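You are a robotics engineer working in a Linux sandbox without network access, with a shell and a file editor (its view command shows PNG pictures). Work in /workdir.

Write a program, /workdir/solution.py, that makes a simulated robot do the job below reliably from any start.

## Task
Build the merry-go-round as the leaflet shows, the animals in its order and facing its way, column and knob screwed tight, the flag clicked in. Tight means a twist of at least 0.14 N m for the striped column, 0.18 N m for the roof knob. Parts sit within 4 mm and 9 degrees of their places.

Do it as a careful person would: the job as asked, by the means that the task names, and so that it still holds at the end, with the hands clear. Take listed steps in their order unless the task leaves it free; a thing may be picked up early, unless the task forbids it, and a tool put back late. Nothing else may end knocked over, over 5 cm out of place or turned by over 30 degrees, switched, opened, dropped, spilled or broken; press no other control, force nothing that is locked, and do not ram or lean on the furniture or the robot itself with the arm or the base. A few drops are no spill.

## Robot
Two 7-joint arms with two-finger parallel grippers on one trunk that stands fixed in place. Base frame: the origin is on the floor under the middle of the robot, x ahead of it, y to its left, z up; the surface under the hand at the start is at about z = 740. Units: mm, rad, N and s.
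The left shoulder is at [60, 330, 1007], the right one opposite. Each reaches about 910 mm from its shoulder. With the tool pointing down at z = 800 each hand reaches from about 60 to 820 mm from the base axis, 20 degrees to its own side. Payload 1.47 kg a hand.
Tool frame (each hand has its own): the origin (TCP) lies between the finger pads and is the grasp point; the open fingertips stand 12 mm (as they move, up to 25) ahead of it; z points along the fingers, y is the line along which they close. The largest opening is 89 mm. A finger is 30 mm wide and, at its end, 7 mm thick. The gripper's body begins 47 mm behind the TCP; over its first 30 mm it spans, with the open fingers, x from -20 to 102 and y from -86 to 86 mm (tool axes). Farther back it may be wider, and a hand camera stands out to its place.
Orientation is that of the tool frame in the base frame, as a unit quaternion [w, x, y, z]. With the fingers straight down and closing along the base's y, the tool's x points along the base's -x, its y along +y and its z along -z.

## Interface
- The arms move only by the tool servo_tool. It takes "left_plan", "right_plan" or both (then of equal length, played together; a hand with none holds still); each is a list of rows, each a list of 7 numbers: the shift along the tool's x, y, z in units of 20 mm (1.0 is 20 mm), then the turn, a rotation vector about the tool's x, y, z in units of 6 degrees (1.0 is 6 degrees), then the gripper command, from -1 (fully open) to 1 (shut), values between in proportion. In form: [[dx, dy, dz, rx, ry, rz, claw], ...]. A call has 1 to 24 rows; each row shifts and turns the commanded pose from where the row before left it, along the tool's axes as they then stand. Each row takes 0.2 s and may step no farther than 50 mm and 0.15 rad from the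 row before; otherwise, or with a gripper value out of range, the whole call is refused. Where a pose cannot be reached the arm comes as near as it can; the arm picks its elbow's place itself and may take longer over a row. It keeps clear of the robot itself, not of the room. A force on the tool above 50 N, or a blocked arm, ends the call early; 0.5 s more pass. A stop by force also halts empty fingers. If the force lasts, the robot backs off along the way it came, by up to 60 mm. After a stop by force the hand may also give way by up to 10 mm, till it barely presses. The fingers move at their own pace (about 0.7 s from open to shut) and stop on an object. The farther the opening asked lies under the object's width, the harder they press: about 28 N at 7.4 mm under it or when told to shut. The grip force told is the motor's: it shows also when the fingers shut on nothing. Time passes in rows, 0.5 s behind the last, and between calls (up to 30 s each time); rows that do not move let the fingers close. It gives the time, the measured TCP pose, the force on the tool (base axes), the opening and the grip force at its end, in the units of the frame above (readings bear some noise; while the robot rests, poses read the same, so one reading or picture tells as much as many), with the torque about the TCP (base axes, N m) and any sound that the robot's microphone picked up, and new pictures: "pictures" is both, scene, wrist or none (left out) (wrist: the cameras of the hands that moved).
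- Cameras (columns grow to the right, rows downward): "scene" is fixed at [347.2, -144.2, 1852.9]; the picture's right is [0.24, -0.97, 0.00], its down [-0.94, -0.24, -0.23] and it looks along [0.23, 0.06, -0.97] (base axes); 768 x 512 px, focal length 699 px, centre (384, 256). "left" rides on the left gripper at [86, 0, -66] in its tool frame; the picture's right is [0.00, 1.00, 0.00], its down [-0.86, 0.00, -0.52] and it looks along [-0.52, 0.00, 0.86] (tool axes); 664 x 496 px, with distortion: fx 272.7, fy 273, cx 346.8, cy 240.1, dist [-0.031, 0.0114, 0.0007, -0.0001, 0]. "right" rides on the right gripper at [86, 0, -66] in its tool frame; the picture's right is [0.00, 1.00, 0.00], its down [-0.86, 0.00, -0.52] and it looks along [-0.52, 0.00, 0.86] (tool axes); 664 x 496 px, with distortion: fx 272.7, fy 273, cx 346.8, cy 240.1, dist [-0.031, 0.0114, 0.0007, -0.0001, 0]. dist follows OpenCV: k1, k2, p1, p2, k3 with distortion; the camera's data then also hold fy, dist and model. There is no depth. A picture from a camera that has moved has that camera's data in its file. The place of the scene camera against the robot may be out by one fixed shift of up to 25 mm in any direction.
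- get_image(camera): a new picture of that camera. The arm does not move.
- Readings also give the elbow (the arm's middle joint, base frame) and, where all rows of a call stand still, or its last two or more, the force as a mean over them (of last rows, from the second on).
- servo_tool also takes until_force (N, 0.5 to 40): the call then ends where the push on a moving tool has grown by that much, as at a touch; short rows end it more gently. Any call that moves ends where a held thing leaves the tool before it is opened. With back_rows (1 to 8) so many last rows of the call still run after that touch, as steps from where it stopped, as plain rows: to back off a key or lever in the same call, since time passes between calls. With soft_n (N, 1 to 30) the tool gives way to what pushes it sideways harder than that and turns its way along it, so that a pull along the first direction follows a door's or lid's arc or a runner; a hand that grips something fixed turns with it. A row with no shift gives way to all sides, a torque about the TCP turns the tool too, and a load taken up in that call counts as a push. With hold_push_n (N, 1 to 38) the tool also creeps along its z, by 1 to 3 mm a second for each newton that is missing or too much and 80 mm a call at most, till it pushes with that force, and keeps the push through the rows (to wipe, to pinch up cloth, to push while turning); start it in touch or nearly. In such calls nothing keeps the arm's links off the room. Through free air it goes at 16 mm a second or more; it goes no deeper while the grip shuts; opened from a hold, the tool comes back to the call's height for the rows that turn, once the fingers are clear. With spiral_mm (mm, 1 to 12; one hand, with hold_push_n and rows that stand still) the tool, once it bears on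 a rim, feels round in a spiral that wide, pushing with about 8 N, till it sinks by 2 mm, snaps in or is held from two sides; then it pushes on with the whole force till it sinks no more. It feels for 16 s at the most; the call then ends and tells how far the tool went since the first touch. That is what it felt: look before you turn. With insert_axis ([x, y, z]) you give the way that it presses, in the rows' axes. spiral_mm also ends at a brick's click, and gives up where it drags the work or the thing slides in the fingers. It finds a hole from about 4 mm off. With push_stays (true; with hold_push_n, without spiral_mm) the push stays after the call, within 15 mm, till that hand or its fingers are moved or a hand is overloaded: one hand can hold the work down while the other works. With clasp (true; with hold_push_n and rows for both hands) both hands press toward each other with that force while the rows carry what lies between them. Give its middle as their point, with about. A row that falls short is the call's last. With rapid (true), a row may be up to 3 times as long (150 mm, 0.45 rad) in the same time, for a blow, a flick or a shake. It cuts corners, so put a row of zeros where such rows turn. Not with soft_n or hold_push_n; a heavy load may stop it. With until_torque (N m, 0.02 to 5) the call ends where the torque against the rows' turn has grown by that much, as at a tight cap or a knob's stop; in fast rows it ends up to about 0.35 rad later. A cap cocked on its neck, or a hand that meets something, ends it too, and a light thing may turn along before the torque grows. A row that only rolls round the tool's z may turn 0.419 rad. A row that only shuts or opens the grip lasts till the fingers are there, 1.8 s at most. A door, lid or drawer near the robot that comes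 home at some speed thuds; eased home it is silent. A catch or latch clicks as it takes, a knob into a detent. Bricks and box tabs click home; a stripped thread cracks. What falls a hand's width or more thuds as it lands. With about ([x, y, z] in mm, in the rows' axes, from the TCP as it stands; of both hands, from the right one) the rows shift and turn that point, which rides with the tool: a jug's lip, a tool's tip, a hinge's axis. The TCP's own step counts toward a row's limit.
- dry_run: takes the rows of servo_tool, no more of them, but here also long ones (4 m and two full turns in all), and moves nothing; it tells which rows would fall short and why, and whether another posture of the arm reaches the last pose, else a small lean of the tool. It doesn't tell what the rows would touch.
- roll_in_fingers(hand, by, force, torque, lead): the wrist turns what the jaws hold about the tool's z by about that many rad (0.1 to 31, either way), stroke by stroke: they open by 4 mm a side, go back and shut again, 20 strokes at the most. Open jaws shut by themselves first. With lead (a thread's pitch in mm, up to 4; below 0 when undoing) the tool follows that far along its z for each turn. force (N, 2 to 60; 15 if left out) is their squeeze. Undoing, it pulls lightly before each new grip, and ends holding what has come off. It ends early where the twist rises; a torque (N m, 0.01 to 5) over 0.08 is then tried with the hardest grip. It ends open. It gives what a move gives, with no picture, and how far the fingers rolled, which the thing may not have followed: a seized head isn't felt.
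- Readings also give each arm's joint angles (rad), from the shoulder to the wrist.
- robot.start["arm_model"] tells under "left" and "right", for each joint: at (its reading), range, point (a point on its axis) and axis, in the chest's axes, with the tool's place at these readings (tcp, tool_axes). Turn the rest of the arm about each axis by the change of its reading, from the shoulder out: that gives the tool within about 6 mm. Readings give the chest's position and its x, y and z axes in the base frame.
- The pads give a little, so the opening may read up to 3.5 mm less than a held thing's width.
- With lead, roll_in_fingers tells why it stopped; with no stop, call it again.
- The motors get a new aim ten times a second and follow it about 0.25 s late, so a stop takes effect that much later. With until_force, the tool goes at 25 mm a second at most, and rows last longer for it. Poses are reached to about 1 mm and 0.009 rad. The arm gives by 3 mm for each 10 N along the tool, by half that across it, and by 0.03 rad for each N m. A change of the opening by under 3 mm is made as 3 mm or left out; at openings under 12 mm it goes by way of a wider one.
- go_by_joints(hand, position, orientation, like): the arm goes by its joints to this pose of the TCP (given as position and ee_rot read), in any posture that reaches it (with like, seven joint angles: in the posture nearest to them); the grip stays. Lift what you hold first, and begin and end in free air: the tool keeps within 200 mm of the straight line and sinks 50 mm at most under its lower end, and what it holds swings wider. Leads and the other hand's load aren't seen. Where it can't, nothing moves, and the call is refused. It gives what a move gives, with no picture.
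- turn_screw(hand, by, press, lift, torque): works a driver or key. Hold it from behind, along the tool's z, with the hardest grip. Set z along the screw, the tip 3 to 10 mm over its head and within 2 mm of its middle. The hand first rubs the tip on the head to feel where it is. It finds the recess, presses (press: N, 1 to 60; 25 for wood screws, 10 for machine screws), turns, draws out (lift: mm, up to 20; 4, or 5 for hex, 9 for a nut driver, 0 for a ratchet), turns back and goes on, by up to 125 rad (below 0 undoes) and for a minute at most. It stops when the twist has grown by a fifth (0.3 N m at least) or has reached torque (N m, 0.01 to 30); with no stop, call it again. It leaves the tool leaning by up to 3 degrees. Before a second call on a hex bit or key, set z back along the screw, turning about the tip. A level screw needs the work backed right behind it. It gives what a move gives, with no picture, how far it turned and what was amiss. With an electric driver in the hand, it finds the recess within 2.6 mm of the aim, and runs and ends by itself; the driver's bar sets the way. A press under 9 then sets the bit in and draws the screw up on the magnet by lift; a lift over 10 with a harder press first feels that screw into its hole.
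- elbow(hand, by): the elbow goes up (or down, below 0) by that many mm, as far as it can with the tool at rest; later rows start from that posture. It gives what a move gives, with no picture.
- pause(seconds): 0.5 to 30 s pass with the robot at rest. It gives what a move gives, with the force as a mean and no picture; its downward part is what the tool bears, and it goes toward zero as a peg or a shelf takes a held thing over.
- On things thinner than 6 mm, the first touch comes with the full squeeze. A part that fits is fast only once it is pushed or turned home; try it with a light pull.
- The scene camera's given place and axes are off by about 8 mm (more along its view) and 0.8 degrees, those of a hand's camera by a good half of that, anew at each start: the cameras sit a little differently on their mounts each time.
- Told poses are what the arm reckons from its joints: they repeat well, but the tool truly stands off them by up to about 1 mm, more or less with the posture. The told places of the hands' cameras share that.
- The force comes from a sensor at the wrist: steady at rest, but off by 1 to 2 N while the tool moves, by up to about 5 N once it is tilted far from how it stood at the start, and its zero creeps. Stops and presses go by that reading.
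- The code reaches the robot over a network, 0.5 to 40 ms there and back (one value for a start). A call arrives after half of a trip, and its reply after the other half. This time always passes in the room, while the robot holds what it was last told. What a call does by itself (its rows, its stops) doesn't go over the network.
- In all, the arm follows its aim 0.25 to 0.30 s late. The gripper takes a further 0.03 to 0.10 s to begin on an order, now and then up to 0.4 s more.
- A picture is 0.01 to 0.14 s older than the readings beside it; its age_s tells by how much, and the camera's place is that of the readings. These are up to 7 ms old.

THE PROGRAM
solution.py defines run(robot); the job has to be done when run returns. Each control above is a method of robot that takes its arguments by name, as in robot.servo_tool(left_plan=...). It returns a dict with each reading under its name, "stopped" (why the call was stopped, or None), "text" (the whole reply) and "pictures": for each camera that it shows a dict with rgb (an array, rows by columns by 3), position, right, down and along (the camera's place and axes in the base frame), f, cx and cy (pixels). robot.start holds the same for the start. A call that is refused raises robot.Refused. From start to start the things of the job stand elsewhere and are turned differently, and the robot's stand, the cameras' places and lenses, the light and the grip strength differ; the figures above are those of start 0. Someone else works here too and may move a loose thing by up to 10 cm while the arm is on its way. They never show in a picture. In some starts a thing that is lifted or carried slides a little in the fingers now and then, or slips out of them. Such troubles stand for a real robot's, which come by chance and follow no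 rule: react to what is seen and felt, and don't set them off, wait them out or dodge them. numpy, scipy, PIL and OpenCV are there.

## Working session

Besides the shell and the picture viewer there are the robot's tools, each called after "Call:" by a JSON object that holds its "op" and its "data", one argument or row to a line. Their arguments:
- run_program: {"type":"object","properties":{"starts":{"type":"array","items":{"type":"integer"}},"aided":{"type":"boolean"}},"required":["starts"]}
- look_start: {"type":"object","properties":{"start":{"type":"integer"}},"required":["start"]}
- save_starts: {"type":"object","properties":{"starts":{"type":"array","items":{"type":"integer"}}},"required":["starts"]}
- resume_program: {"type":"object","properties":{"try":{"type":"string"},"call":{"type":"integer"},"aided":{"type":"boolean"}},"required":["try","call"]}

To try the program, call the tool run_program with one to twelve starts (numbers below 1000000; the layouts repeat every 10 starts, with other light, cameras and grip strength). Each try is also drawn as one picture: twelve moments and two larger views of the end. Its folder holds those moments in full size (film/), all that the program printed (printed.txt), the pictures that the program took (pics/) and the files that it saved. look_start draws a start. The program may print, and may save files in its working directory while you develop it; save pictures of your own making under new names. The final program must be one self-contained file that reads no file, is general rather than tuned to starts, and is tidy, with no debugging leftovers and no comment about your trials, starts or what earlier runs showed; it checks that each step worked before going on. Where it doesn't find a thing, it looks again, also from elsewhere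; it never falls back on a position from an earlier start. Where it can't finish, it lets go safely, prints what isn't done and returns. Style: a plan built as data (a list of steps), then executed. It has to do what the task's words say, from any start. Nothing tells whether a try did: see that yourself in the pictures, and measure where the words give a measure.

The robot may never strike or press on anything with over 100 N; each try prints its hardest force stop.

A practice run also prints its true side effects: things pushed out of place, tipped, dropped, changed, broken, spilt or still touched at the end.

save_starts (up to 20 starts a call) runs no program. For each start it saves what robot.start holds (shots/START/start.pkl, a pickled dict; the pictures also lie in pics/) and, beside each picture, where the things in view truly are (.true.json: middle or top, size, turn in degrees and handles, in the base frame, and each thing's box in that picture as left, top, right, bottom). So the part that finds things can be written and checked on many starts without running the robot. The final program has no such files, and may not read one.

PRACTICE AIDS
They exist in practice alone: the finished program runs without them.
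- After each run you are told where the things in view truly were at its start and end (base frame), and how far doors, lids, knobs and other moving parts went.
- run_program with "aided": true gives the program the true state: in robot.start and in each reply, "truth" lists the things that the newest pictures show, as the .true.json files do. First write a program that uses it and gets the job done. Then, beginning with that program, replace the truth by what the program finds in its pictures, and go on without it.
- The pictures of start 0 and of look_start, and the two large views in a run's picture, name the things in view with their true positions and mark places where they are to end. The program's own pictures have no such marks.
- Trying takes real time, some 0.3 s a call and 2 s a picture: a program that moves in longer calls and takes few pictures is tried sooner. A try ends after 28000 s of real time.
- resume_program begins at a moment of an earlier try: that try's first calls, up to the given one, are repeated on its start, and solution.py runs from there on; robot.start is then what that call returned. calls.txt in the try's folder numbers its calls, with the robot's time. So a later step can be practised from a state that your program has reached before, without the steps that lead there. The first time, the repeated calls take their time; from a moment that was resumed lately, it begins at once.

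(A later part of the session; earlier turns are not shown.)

```bash
cd /workdir && wc -l dev/*.py && cat dev/b.sh && cat dev/80_builder.py
```

```text
    98 dev/10_geometry.py
    60 dev/20_mesh.py
    79 dev/25_shapes.py
    39 dev/30_gripper.py
   184 dev/40_arm.py
   182 dev/45_parts.py
   215 dev/50_views.py
    99 dev/55_fit.py
   163 dev/60_find.py
    94 dev/65_space.py
   135 dev/70_table.py
    84 dev/75_choose.py
   637 dev/80_builder.py
    42 dev/90_plan.py
    10 dev/dbg.py
    84 dev/lib0.py
    53 dev/lib1.py
   130 dev/trace.py
  2388 total
#!/bin/bash
# b.sh            final build;  b.sh dev [STOP] [runs/NNN_startS/stateK.pkl]   build with the trace
cd /workdir; cat dev/[0-9][0-9]_*.py > solution.py
if [ "$1" = dev ]; then
  cat dev/trace.py >> solution.py; echo "STOP = ${2:-99}" >> solution.py; echo "DROP = dict($DROP)" >> solution.py
  python3 -c "
import sys,pickle
b=open(sys.argv[1],'rb').read() if sys.argv[1] else None
print('RESUME =',repr(b))
if b: print('resume at call',pickle.loads(b)['n'],file=sys.stderr)" "$3" >> solution.py
fi
python3 -c "import ast;ast.parse(open('/workdir/solution.py').read())"; wc -l solution.py
# ---------------------------------------------------------------------------------------------------- getting about

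CAMERA = np.array([86.0, 0.0, -66.0])       # in the tool frame
STATIONS = [  # rounds of places to look from: x, y and the heading, all toward the arm's own side, and the tilt
    [(330, 170, 0, 30), (560, 170, 0, 30), (560, 430, 10, 30), (330, 430, 20, 30)],
    [(450, 520, 50, 25), (660, 330, 0, 20), (640, 120, -25, 30), (400, 60, -50, 25), (380, 300, 0, 0)],
]


class Scout:
    """Moves the arms through free air, and finds out with their cameras where things are."""

    def __init__(self, robot, names):
        self.arms = [Arm(robot, 'right'), Arm(robot, 'left')]
        self.table = Table(names)

    def other(self, arm):
        return self.arms[arm is self.arms[0]]

    def space(self, arm, *without):
        other = self.other(arm)
        hand = apply(other.tool, np.vstack([box_corners(box) for box in hand_boxes(other.gap)]))
        return Space([hand, *self.table.clouds(arm.load, *without)])

    def glide(self, arm, goal):
        """Takes the hand to the goal by the first route that the arm can follow; tells whether there is one."""
        legs = next((legs for legs in routes(arm, goal, self.space(arm)) if arm.can_follow(sum(legs, []))), [])
        for leg in legs:
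            if not arm.follow(leg + leg[-1:]):
                if 'force' in str(arm.reply['stopped']):
                    raise Trouble(f'the {arm.side} hand met something on its way')
                return False
            arm.raise_elbow()
        return bool(legs)

    def travel(self, arm, goal):
        """Takes the hand to the goal; if need be by way of its easiest posture, taken high over everything."""
        if self.glide(arm, goal):
            return
        top = max([TABLE_Z + 130] + [apply(part.pose, part.shape.corners)[:, 2].max() for part in self.table.toy])
        for floor in (FLOORS[0], top + 70):
            ways = [line(arm.aim, T) for T in ways_up(arm, arm.aim, floor, self.space(arm))]
            arm.follow(next((way for way in ways if arm.can_follow(way)), ways[0] if ways else []))
        if underside(arm, arm.tool) < top + 45:
            raise Trouble(f'the {arm.side} hand cannot get clear')
        arm.swing(shifted(arm.home, Z * max(0, top + 70 - underside(arm, arm.home))))
        if not self.glide(arm, goal):
            raise Trouble(f'the {arm.side} hand has no free way')

    def visit(self, arm, goal):
        """A picture from there, in a list that is empty if the hand cannot get there."""
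        if arm.joints.solve([goal])[1][0] > 6 or self.space(arm).room(arm, [goal]) < 20:
            return []
        try:
            self.travel(arm, goal)
        except Dropped:
            raise
        except Trouble:
            return []
        return [arm.look()]

    def park(self, arm):
        """Takes the arm out of the way, and back into its easiest posture."""
        if apart(arm.aim, arm.home)[0] > 10:
            self.travel(arm, arm.home)
            arm.set_gap(FULL_GAP)
        if np.abs(arm.read('joint angles') - arm.joints.solve([arm.home])[0][0]).max() > 0.6:
            arm.swing(arm.home)

    def scan(self, arm, stations):
        self.park(self.other(arm))
        views = []
        for x, y, facing, tilt in stations:
            facing = rad(facing) * arm.outward
            views += self.visit(arm, pose((x, y * arm.outward, 1085), hand_rotation(facing, rad(tilt), facing)))
        return views

    def regard(self, arm, point, facing, tilt, toward, distance):
        """Looks at a point; the angles are in degrees, and the headings count from the way to it from the shoulder."""
        ahead = heading(point - arm.joints.shoulder)
        R = hand_rotation(ahead + rad(facing), rad(tilt), ahead + rad(toward))
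        return self.visit(arm, pose(point - R @ (CAMERA + distance * unit((-0.3, 0, 1))), R))

    def calibrate_camera(self, arm):
        """Calibrates on the big round parts; returns the pictures taken for that."""
        marks, views, sightings = [self.table[name] for name in ('base', 'platform', 'roof')], [], []
        for stations in STATIONS:
            views += self.scan(arm, stations)
            sightings = [sighting for part in marks for sighting in sight(views, part)]
            if any(part is marks[0] for _, part, _ in sightings):
                break
        else:
            raise Trouble('the base is nowhere to be seen')
        calibrate(arm, sightings)
        more = [view for angles in ((-100, 20, 0, 290), (0, 15, 0, 270), (100, 20, 0, 290), (60, 45, 60, 330),
                                    (-60, 45, -60, 330)) for view in self.regard(arm, marks[0].middle, *angles)]
        arm.mount = np.eye(4)
        calibrate(arm, sightings + [sighting for part in marks for sighting in sight(more, part)])
        self.park(arm)
        return views + [arm.look()], more

    def survey(self):
        table, (wide, near) = self.table, zip(*(self.calibrate_camera(arm) for arm in self.arms[::-1]))
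        views = sum(wide, [])
        table['base'].built = True
        table['leaflet'].pose = find_leaflet(views, table['leaflet'])[0]
        table.discover(views)
        table.discover(sum(near, []))
        for part in table.missing:
            if part.pose is None and part.name != 'holder':
                self.seek(part)

    def look_round(self, spot, distance):
        """Pictures of a spot from up to three sides."""
        arm = min(self.arms, key=lambda arm: norm(arm.joints.shoulder - spot))
        self.park(self.other(arm))
        angles = ((0, 20, 0), (50, 35, 0), (-50, 35, 0), (0, -15, 0), (110, 25, 0), (-110, 25, 0),
                  (0, 45, 30), (30, 55, 60), (-30, 55, 60), (0, 55, 150), (0, -40, 0))
        return list(itertools.islice((view for facing, tilt, more in angles
                                      for view in self.regard(arm, spot, facing, tilt, facing, distance + more)), 3))

    def look_about(self, spot):
        """Sets of pictures: round the spot if there is one, then of all the table."""
        if spot is not None:
            yield self.look_round(spot, 300)
        for stations, arm in itertools.product(STATIONS[::-1], self.arms):
            yield self.scan(arm, stations)

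    def seek(self, part):
        """Looks for a part from one place after another, and makes out from close by how it lies."""
        part.pose = None
        for views in self.look_about(part.lost_at):
            self.table.discover(views)
            if part.pose is not None:
                views, part.pose = self.look_round(part.middle, 170 + part.shape.radius), None
                self.table.discover(views)
            if part.pose is not None:
                part.lost_at = None
                return

    def whereabouts(self, name):
        """The loose parts of that name whose places are known, after a search for those that were lost."""
        parts = self.table.all(name, built=False)
        for part in parts:
            if part.pose is None or part.lost_at is not None:
                self.seek(part)
        if all(part.pose is None for part in parts):
            raise Trouble(f'the {name} is nowhere to be seen')
        return [part for part in parts if part.pose is not None]

    def inspect(self, arm, part):
        """Measures a part of the toy from above with this arm's camera; tells how well the picture bears it out."""
        self.park(self.other(arm))
        point = apply(part.pose, part.heart)
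        for angles in ((0, 25, 0, 230), (40, 35, 40, 260), (-40, 35, -40, 260), (0, 45, 0, 320)):
            for view in self.regard(arm, point, *angles):
                if self.table.track_toy(view):
                    return self.table.track_upright(view, part)
        raise Trouble('the toy is not where it was')


# ---------------------------------------------------------------------------------------------------- handling parts

def clicked(sounds):
    """Whether something has clicked home, and not popped out since."""
    return re.findall('snap|click|pop', ' '.join(sounds))[-1:] in (['snap'], ['click'])


def pecks(spacing):
    """Offsets in rings round the aim, for feeling where a part goes in."""
    grid = [spacing * (a * level(0) + b * level(math.pi / 3)) for a in range(-2, 3) for b in range(-2, 3) if abs(a + b) < 3]
    return sorted(grid, key=lambda offset: (round(norm(offset) / spacing), heading(offset)))


class Handler(Scout):
    """Picks parts up, and puts them where they belong."""

    def approach(self, arm, part, grip):
        """Brings the open hand round the part, measuring the part on the way."""
        self.park(self.other(arm))
        arm.opening = grip.opening
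        self.travel(arm, backed(part.pose @ grip.pick, HOVER))
        for distance in (30, 0):
            before, view = part.pose, arm.look()
            if part.built:
                self.table.track_toy(view)
                self.table.track_upright(view, part)
            else:
                if not self.table.relocate(view, part):
                    part.lose()
                self.table.review(view, part)
            if part.pose is None or norm(part.middle - apply(before, part.heart)) > 15 or apart(before, part.pose)[1] > 0.3:
                raise Moved(f'the {part.name} has been moved')
            goal = part.pose @ grip.pick
            way = [backed(goal, distance + 25), backed(goal, distance)]
            if min(self.space(arm).hand_room(T, grip.opening) for T in way + [goal]) < TIGHT - 1.5:
                raise Moved(f'there is no room beside the {part.name}')
            arm.go(line(arm.aim, way[0]) + line(way[0], way[1], 12 if distance else 4), until_force=8)
        arm.correct(goal)

    def pick(self, arm, part, grip):
        self.approach(arm, part, grip)
        arm.set_gap(0)
        if abs(arm.gap - grip.width) > (3.5 if grip.final else 9):
            arm.set_gap(grip.opening)
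            raise Trouble(f'the fingers did not get hold of the {part.name}')
        hold = inv(arm.tool) @ part.pose
        hold = turned(hold, turn_between((hold @ grip.tool)[:3, 1], Y), apply(hold, grip.point))
        arm.load, arm.grip, arm.hold = part, replace(grip, width=arm.gap), shifted(hold, -Y * apply(hold, grip.point)[1])
        arm.taken_from, arm.sounds = part.pose, []
        self.lift(arm)

    def lift(self, arm):
        """Lifts the load till it is clear of what it stood in or on; sideways first if something hangs over it."""
        space, start, part = self.space(arm), arm.aim, arm.load
        rise = next((rise for rise in (25, 40, 60, 80) if space.part_room(part, shifted(part.pose, Z * (rise - 10))) > 6), 25)
        back = -start[:3, 2] / max(-start[2, 2], 0.5) * (1, 1, 0)
        asides = [0 * X] + [length * level(k * math.pi / 4) for length in (15, 35) for k in range(8) if not part.racked]
        ways = [[shifted(start, aside + slant * height + Z * height) for height in (3, rise / 2, rise, max(rise, 60))]
                for aside in asides for slant in (0 * X, back * (not part.racked))]
        ways = [way for way in ways if min(space.hand_room(T, arm.gap) for T in way) > TIGHT - 1.5] or ways[1:2]
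        rooms = [min(space.part_room(part, T @ arm.hold) for T in line(start, way[0], 6) + way) for way in ways]
        way = ways[np.argmax(rooms) if rooms[0] < 3 < max(rooms) else 0]
        arm.go(line(start, shifted(start, Z * 3), 1.5) + line(shifted(start, Z * 3), way[0], 8) + way[1:3])

    def lookout(self, view, site):
        """A pose near the site from which the camera sees it past the hand and its load (None if there is none)."""
        arm, space = view.arm, self.space(view.arm)
        R, target = (site.pose @ inv(arm.hold))[:3, :3], apply(site.pose, Z * site.travel)
        ball, options = 16 * np.vstack([np.eye(3), -np.eye(3)]), []
        for distance, pitch, side in itertools.product(range(140, 350, 30), (0.5, 0.3, 0.8, 0.1), (0, 0.25, -0.25)):
            spot = CAMERA + distance * unit((-pitch, side, 1))
            probes, T = apply(view.tool, spot + ball), pose(target - R @ spot, R)
            if (view.shows(probes).all()
                    and not hidden(arm.load.shape, arm.load.pose, view.eye[:3, 3], probes).any()
                    and not any(hidden(part.shape, part.pose, apply(T, CAMERA), target[None] + Z * 15)[0]
                                for part in self.table.toy if part is not site.host)):
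                options.append(T)
        strains = arm.joints.solve(options)[1] if options else []
        return next((T for limit in (1.5, 6) for T, strain in zip(options, strains)
                     if strain < limit and space.room(arm, [T]) > 18 and list(ways_up(arm, T, FLOORS[1], space))), None)

    def line_up(self, arm, site):
        """Brings the load over its site, after measuring both."""
        table, view = self.table, arm.look()
        table.track_load(view)
        lookout = self.lookout(view, site) if site.host and not arm.load.broad else None
        if lookout is not None:
            self.travel(arm, lookout)
            view = arm.look()
            table.track_load(view)
            if not table.track_toy(view):
                self.inspect(arm, site.host)
            else:
                table.track_upright(view, site.host)
        for _ in range(3):
            self.travel(arm, shifted(site.pose, Z * (site.travel + CLEAR)) @ inv(arm.hold))
            before = site.pose
            if site.host and lookout is None:
                table.track_toy(self.other(arm).look(), ignore=7)
            if table.track_load(arm.look())[0] + apart(before, site.pose)[0] < 6:
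                return

    def sink(self, arm, site, bottom):
        """Lowers the load to that height over its seat, giving way where it is pushed aside; tells whether it got there."""
        free = arm.read('contact_force')
        for _ in range(5):
            left = site.height(arm.load) - bottom
< truncated lines 301-380 >
... [Site(table['platform'], hole(slot) @ turned(seat, Z * k * SQUARE, Z), step.travel, slot)
                    for slot in range(4) for k in range(4) if all(pole.slot != slot for pole in poles)]
        if step.host == 'pole':
            return [Site(pole, turned(seat, Z * SQUARE, Z), step.travel, pole.slot) for pole in poles
                    if not step.ahead or pole.slot == (table['pony'].slot + step.ahead) % 4]
        return [Site(table[step.host], turned(seat, Z * rad(yaw), Z), step.travel) for yaw in ALL_ROUND]

    def best(self, takes, sites):
        return choose(self.arms, Space(self.table.clouds()), takes, sites, self.failures)

    def arrange(self, takes, step):
        """The best choice for a step, also counting on turns of the platform."""
        best = self.best(takes, self.sites(step))
        turnable = step.host in ('platform', 'pole') and self.table.all('pole', built=True)
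        for angle in (45, -45, 90, -90, 135, -135, 180) if turnable else ():
            toll = 1.5 + abs(angle) / 150
            if best.cost > toll + 1.8:
                self.table.spin(rad(angle))
                choice = self.best(takes, self.sites(step))
                self.table.spin(-rad(angle))
                best = min(best, replace(choice, cost=choice.cost + toll, spin=angle), key=lambda choice: choice.cost)
        return best

    def fetch(self, step):
        """Gets the step's part into a hand that can fit it, turning the platform or moving the part first if need be."""
        bearable = 9
        for _ in range(8):
            parts = self.whereabouts(step.part)
            choice = self.arrange(grips_on(parts, final=True), step)
            try:
                if choice.cost > bearable and self.make_handy(parts[0], choice.cost):
                    bearable = 1e3
                elif choice.cost == math.inf:
                    break
                elif choice.spin:
                    self.spin(rad(np.clip(choice.spin, -90, 90)))
                else:
                    self.failures.append((choice.arm, choice.grip.name))
                    if choice.part.broad:
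                        self.inspect(choice.arm, choice.site.host)
                    self.pick(choice.arm, choice.part, choice.grip)
                    return choice
            except Moved:
                self.failures.clear()
        raise Trouble(f'the {step.part} cannot be picked up')

    def free_spot(self, part, side):
        """A place for the part on the left (1) or right (-1) of the table, with room round it and in easy reach."""
        spots = np.array(list(itertools.product(range(380, 661, 20), side * np.arange(0, 481, 20))), float)
        room = cKDTree(np.vstack(self.table.clouds(part))[:, :2]).query(spots)[0] - part.shape.radius
        room = np.minimum(room, np.linalg.norm(spots - self.table['base'].middle[:2], axis=1) - 190)
        return spots[np.argmax(np.minimum(room, 60) - np.linalg.norm(spots - (450, 0), axis=1) / 10 - 1e3 * (room < 25))]

    def stopovers(self, part, stance, side):
        """Poses for the part on a free spot, turned this way and that."""
        spot = self.free_spot(part, side)
        return [Site(None, part.moved(stance, spot, rad(yaw))) for yaw in range(0, 360, 45)]

    def relay(self, part, stance, cost, onward=None):
        """Sets the part down in a stance where it costs less than that to take it, either for fitting it or for bringing
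        it into the onward stance; tells whether it could."""
        best, stand_in, takes = Choice(cost - 2), Part(part.name), grips_on([part], final=False)
        for side in sorted((1, -1), key=lambda side: -side * part.middle[1]):
            ends = self.stopovers(part, onward, side) if onward is not None else None
            for spot in self.stopovers(part, stance, side):
                stand_in.pose, choice = spot.pose, self.best(takes, [spot])
                if choice.cost < math.inf:
                    choice.cost = choice.cost / 3 + self.best(grips_on([stand_in], not ends), ends or [spot]).cost
                best = min(best, choice, key=lambda choice: choice.cost)
            if best.arm:
                self.failures.append((best.arm, best.grip.name))
                self.pick(best.arm, part, best.grip)
                self.set_down(best.arm, best.site)
                self.failures.pop()
                return True
        return False

    def haul(self, part):
        """Shifts a part toward free room, just over what is in the way; tells whether a hand could get at it for that."""
        space, spot = Space(self.table.clouds(part)), self.free_spot(part, np.sign(part.middle[1]))
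        takes, floor = grips_on([part], False, part.clutches()), apply(part.pose, part.shape.corners)[:, 2].min() - TABLE_Z
        ways = [length * level(rad(angle)) for length in (50, 100, 150, 200) for angle in range(0, 360, 30)]
        ways = [way for way in sorted(ways, key=lambda way: norm(part.middle[:2] + way[:2] - spot))[:20]
                if space.part_room(part, shifted(part.pose, way - Z * floor)) > 12]
        for rise, way in itertools.product((8, 36, 75), ways):
            raised = shifted(part.pose, Z * rise)
            poses = [raised, *line(raised, shifted(raised, way), 10)]
            if min(space.part_room(part, T) for T in poses) < max(3, min(10, space.part_room(part, raised) - 1.5)):
                continue
            choice = self.best(takes, [Site(None, poses[-1])])
            arm, grip = choice.arm, choice.grip
            if arm and min(space.hand_room(T @ grip.pick, grip.width) for T in poses) > TIGHT:
                self.failures.append((arm, grip.name))
                self.approach(arm, part, grip)
                arm.set_gap(0)
                if arm.shift(Z * rise, 4, until_force=10):
                    arm.shift(way, 6, until_force=10)
                arm.shift(-Z * (underside(arm, arm.aim) - TABLE_Z - 2), 3, until_force=4)
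                self.let_go(arm)
                part.pose = poses[-1]
                part.lose()
                return True
        return False

    def make_handy(self, part, cost):
        """Moves a part that is awkward to take, or turns over one that has fallen; tells whether it did anything."""
        kind = part.kind
        handy = part.resting(max(kind.falls if kind.lift else kind.rests, key=lambda up: part.pose[2, :3] @ up))
        if self.relay(part, handy, cost):
            return True
        stances = [part.pose, *(part.resting(up) for up in kind.falls)]
        return cost == math.inf and (any(self.relay(part, stance, cost, handy) for stance in stances) or self.haul(part))

    def spin(self, angle):
        """Turns the platform, with open fingers round the top of a pole."""
        table, options, axis = self.table, [], self.table['platform'].pose[:3, 3]
        for arm, pole, grip in itertools.product(self.arms, table.all('pole', built=True), POLE_PUSHERS):
            ends = [turned(pole.pose @ grip.tool, Z * angle * share, axis) for share in (0, 0.5, 1)]
            q, strain = arm.joints.solve([backed(ends[0], HOVER), *ends])
            if np.abs(np.diff(q[:, 6])).max() < 2 and strain.max() < math.inf:
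                space = self.space(arm)
                room = min(space.hand_room(backed(ends[0], distance), grip.opening) for distance in (0, 30, 60))
                options.append((strain.max() + crowding(room) + grip.cost / 3 + 3 * (grip.name[1] % 180 != 0)
                                + 3 * self.failures.count((arm, grip.name)), arm, pole, grip))
        cost, arm, pole, grip = min(options, key=lambda option: option[0], default=(math.inf,) + (None,) * 3)
        if cost == math.inf:
            raise Trouble('no hand can turn the platform')
        self.failures.append((arm, grip.name))
        self.approach(arm, pole, grip)
        arm.set_gap(13)
        start, axis = arm.aim, table['platform'].pose[:3, 3]
        arm.follow([turned(start, Z * angle * share, axis) for share in np.minimum(np.linspace(0.05, 1.1, 22), 1)], until_force=12)
        table.spin(wrap(heading(arm.tool[:3, 3] - axis) - heading(start[:3, 3] - axis)))
        self.let_go(arm)
        table.track_toy(arm.look())
        self.failures.pop()

    def fit(self, step):
        """Puts the step's part in its place; returns the arm, which is still round it, and the part."""
        choice = self.fetch(step)
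        arm, part, site = choice.arm, choice.part, choice.site
        for last in (False, False, True):
            try:
                self.line_up(arm, site)
                self.enter(arm, site, step)
                self.lower(arm, site)
                break
            except Dropped:
                if norm((part.lost_at - apply(site.pose, part.heart))[:2]) > 8:
                    raise
                break                   # it fell right over its place, and may well be in it
            except Trouble:
                if last:
                    raise
        part.built, part.slot, part.pose = True, site.slot, site.pose
        if step.part == 'pole':
            part.pose = site.host.pose @ hole(site.slot) @ pose(Z * step.seat)
        self.failures.clear()
        return arm, part

    def release(self, arm, part, step):
        """All that a part needs which is held by its own weight."""
        self.let_go(arm)
        return arm

    def straddle(self, arm, part, ways):
        """Lets go of a part of the toy, and comes back to it from above with the hand that best can; returns its arm."""
        self.empty(arm)
        self.confirm(arm, part)
        choice = self.best([(part, grip) for grip in ways], [Site(None, part.pose)])
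        if choice.cost == math.inf:
            raise Trouble(f'no hand can get over the {part.name}')
        self.failures.append((choice.arm, choice.grip.name))
        self.approach(choice.arm, part, choice.grip)
        return choice.arm

    def turn_tight(self, arm, part, step):
        """Turns what is between the fingers till it has run down its thread and is tight."""
        arm.load = None
        for _ in range(5):
            report = arm.do('roll_in_fingers', by=31, lead=PITCH, torque=TWIST)
            slip = re.search(r'at about ([\d.]+) N m', report)
            part.turns += float(re.search(r'fingers rolled: ([\d.]+)', report)[1]) / (2 * math.pi)
            if 'rose to the torque' in report or slip and float(slip[1]) > step.torque + 0.02:
                break
        else:
            raise Trouble(f'the {part.name} does not come tight')
        arm.opening = arm.gap
        if part.turns * PITCH < step.thread / 2:
            arm.do('roll_in_fingers', by=-2 * math.pi * part.turns, lead=-PITCH)
            part.turns = 0.0
            raise Trouble(f'the {part.name} binds on its thread')
        part.pose = pose(apply(self.table[step.host].pose, Z * step.seat), part.pose[:3, :3])
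        return self.release(arm, part, step)

    def screw_column(self, arm, column, step):
        """The fingers only just reach the column's body, with the palm right over the top of its rod."""
        arm = self.straddle(arm, column, COLUMN_TURNERS)
        if arm.shift(-Z * 16, 1, until_force=3):
            raise Trouble('the column is not standing on its stud')
        arm.shift(Z * 1.5)
        return self.turn_tight(arm, column, step)

    def screw_knob(self, arm, knob, step):
        if not arm.load:
            arm = self.straddle(arm, knob, [grip for grip in knob.kind.grips if grip.final])
        return self.turn_tight(arm, knob, step)

    def push_home(self, arm, depth):
        """Pushes down ever harder till a click is heard; tells whether one was."""
        for force in (12, 22, 32, 39):
            if not clicked(arm.sounds):
                arm.shift(-Z * depth, depth / 23.5, until_force=force)
                arm.relax()
        return clicked(arm.sounds)

    def click_in(self, arm, flag, step):
        """Pushes the flag home while it is in the fingers, or else with their tips on its top."""
        if not (arm.load and self.push_home(arm, 28)):
            arm = self.straddle(arm, flag, FLAG_PRESSERS)
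            arm.set_gap(0)
            home = self.push_home(arm, 22)
            arm.shift(Z * 15)
            if not home:
                raise Trouble('the flag does not click')
        return self.release(arm, flag, step)

    def confirm(self, arm, part):
        """Checks in pictures that the part has stayed in its place."""
        view = arm.look()
        self.table.track_toy(view)
        if self.table.track_upright(view, part) > FOUND or self.inspect(arm, part) > FOUND:
            return
        views, place, slot = self.look_round(part.middle, 250), part.pose, part.slot
        score = search(views, part, place, self.table.parts, 2, present=True)[1]
        if score < FOUND:
            part.lose()
            self.table.discover(views)
            if score < SEEN - 0.05 if part.pose is None else norm(part.middle - apply(place, part.heart)) > 5:
                raise Trouble(f'the {part.name} is not in its place')
            part.built, part.pose, part.slot, part.lost_at = True, place, slot, None

    def empty(self, arm):
        """Frees the hand: a loose part is put back, or down on a free spot, before the fingers open."""
        part = arm.load
        if part and not part.built:
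            spots = [part.moved(arm.taken_from, self.free_spot(part, side)) for side in (arm.outward, -arm.outward)]
            for T in [arm.taken_from, *spots]:
                try:
                    return self.set_down(arm, Site(None, T, 14.0 * (part.name == 'pole')))
                except Trouble:
                    if not arm.load:
                        break
        if arm.load and not part.built:
            arm.shift(-Z * (underside(arm, arm.aim) - TABLE_Z), 5, until_force=4)
            part.lose()
        if arm.load or self.space(arm).room(arm, [arm.aim]) < 15:
            self.let_go(arm)

    def recover(self):
        for arm in self.arms:
            try:
                self.empty(arm)
            except Trouble as trouble:
                print(trouble)

    def carry_out(self, step):
        """Tells whether the step could be done."""
        part, fast = None, False
        for _ in range(5):
            try:
                if part is None or not part.built:
                    (arm, part), fast = self.fit(step), False
                if not fast:
                    arm, fast = step.finish(self, arm, part, step), True
                self.confirm(arm, part)
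                self.failures.clear()
                return True
            except Trouble as trouble:
                print(f'{step.part}: {trouble}')
                self.recover()
        return False

    def stand_clear(self):
        self.recover()
        for arm in self.arms:
            try:
                self.park(arm)
            except Trouble as trouble:
                print(trouble)
```

```bash
cd /workdir && sed -n 268,360p dev/80_builder.py; cat dev/90_plan.py
```

```text
            left = site.height(arm.load) - bottom
            if left < 12 or arm.shift(-Z * (left - 5), 3, until_force=6):
                arm.shift(-Z * (site.height(arm.load) - bottom + 2), 1, until_force=4)
            if site.height(arm.load) < bottom + 2:
                return True
            arm.follow([shifted(arm.aim, -Z * 3)] * 2)
            push = arm.read('contact_force') - free
            blocked = push[2] > 3.3
            if blocked and norm(push[:2]) < 1.2:
                break
            arm.follow([shifted(arm.aim, np.r_[0.2 * push[:2].clip(-6, 6) + 0.6 * blocked * unit(push[:2]), 3.5 * blocked])] * 2)
        return False

    def starts_thread(self, arm):
        """Turns the load half round under a light push, and tries with a light pull whether a thread holds it."""
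        axis, back = arm.load.pose[:3, 3], max(0.0, 0.5 - arm.read('joint angles')[6])
        arm.follow([turned(arm.aim, Z * angle, axis) for angle in np.linspace(0, back, 2 + int(back / 0.13))])
        arm.follow([turned(arm.aim, -Z * angle, axis) for angle in np.linspace(0, 3, 23)], hold_push_n=4)
        arm.shift(Z * 1.2)
        return not arm.shift(Z * 13, 0.6, until_force=6.5)

    def enter(self, arm, site, step):
        """Feels round the site till the load goes in. Where the way in is too short to tell by, a thread has to."""
        for offset in pecks(1.2 * step.play):
            start = shifted(site.pose, Z * (site.travel + 5) + offset) @ inv(arm.hold)
            arm.go(line(arm.aim, start, 8))
            arm.correct(start)
            sunk = self.sink(arm, site, max(site.travel - 8, site.travel / 5))
            if self.starts_thread(arm) if site.travel < 4 else sunk:
                return
            arm.shift(Z * (site.travel + 5 - site.height(arm.load)), 2, until_force=7)
        arm.shift(Z * CLEAR, 4, until_force=7)
        raise Trouble(f'the {step.part} does not go in')

    def lower(self, arm, site):
        """Slides the load down to its seat. Where it jams, rocking the hand swivels it straight between the fingers."""
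        for _ in range(3):
            if self.sink(arm, site, 0.5) or site.height(arm.load) < 7:
                return
            start, pivot = arm.aim, apply(arm.load.pose, Z * 15)
            for lean in (0.12, -0.12, 0.07, -0.07, 0):
                arm.follow(line(arm.aim, turned(start, start[:3, 1] * lean, pivot), 2), until_force=10)

    def let_go(self, arm):
        arm.load = None
        arm.relax()
        arm.set_gap(arm.gap + RELEASE)
        arm.go(line(arm.aim, backed(arm.aim, 45), 10))

    def set_down(self, arm, site):
        part = arm.load
        self.line_up(arm, site)
        arm.go([shifted(site.pose @ inv(arm.hold), Z * (site.travel + 8))])
        self.lower(arm, site)
        self.let_go(arm)
        part.pose = site.pose


# ---------------------------------------------------------------------------------------------------- building

PITCH = 1.25                # of both threads
TWIST = 0.26                # N m; what they are tightened with
ROD_TOP, PALM = 152.6, 47.2
COLUMN_TURNERS = grips((0, 0, ROD_TOP - PALM + 9 - fingertip(32)), 32, 0, ALL_ROUND, (0,))
FLAG_PRESSERS = grips((0, 0, 68), 0, 0, ALL_ROUND, (0, 12, 24))
POLE_PUSHERS = grips((0, 0, 104), 10, 6, FOUR_SIDES, (0, 15, 30))


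class Builder(Handler):
    """Carries out the steps of the plan."""

    def __init__(self, robot):
        super().__init__(robot, ['leaflet', 'base', 'platform', 'roof', 'column', 'elephant', 'rabbit', 'lion', 'crown ring',
                                 'flag', 'bearing ring', 'pony', 'pole', 'pole', 'pole', 'pole', 'knob', 'holder'])
        self.failures = []      # the arms and grips with which something went wrong

    def sites(self, step):
        table, seat = self.table, pose(Z * (step.seat + step.thread))
        poles = table.all('pole', built=True)
        if step.part == 'pole':
            return [Site(table['platform'], hole(slot) @ turned(seat, Z * k * SQUARE, Z), step.travel, slot)
                    for slot in range(4) for k in range(4) if all(pole.slot != slot for pole in poles)]
        if step.host == 'pole':
            return [Site(pole, turned(seat, Z * SQUARE, Z), step.travel, pole.slot) for pole in poles
                    if not step.ahead or pole.slot == (table['pony'].slot + step.ahead) % 4]
        return [Site(table[step.host], turned(seat, Z * rad(yaw), Z), step.travel) for yaw in ALL_ROUND]

    def best(self, takes, sites):
        return choose(self.arms, Space(self.table.clouds()), takes, sites, self.failures)

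    def arrange(self, takes, step):
        """The best choice for a step, also counting on turns of the platform."""
        best = self.best(takes, self.sites(step))


# ---------------------------------------------------------------------------------------------------- the plan

@dataclass
class Step:
    part: str
    host: str                   # the part that takes it
    seat: float                 # how high over the host's foot its own ends up
    travel: float               # how far it slides from where it enters ...
    thread: float = 0.0         # ... and how far it is then screwed
    torque: float = 0.0         # N m; the least that counts as tight
    play: float = 1.5           # how far off it may be and still go in
    ahead: int = 0              # for an animal, how many poles it rides ahead of the pony
    finish: Callable = Builder.release


RIDERS = ('pony', 'elephant', 'rabbit', 'lion')     # the leaflet's order; they all face anticlockwise, seen from above

PLAN = [
    Step('bearing ring', 'base', seat=32, travel=43, play=3),
    Step('platform', 'base', seat=40, travel=35, play=3),
    Step('column', 'base', seat=75, travel=6.5, thread=5, torque=0.14, finish=Builder.screw_column),
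    *(Step('pole', 'platform', seat=POLE_FOOT, travel=13.5) for _ in range(4)),
    *(Step(animal, 'pole', seat=26.5, travel=71, play=1, ahead=ahead) for ahead, animal in enumerate(RIDERS)),
    Step('roof', 'column', seat=90, travel=63),
    Step('crown ring', 'column', seat=136, travel=17),
    Step('knob', 'column', seat=144, travel=2, thread=7, torque=0.18, play=1, finish=Builder.screw_knob),
    Step('flag', 'knob', seat=15, travel=11, play=2, finish=Builder.click_in),
]


def run(robot):
    builder, to_do = Builder(robot), list(PLAN)
    try:
        builder.survey()
        while to_do and builder.carry_out(to_do[0]):
            to_do.pop(0)
    except (Trouble, robot.Refused) as trouble:
        print(trouble)
    builder.stand_clear()
    print('not done: ' + ', '.join(step.part for step in to_do) if to_do else 'the merry-go-round is built')
```

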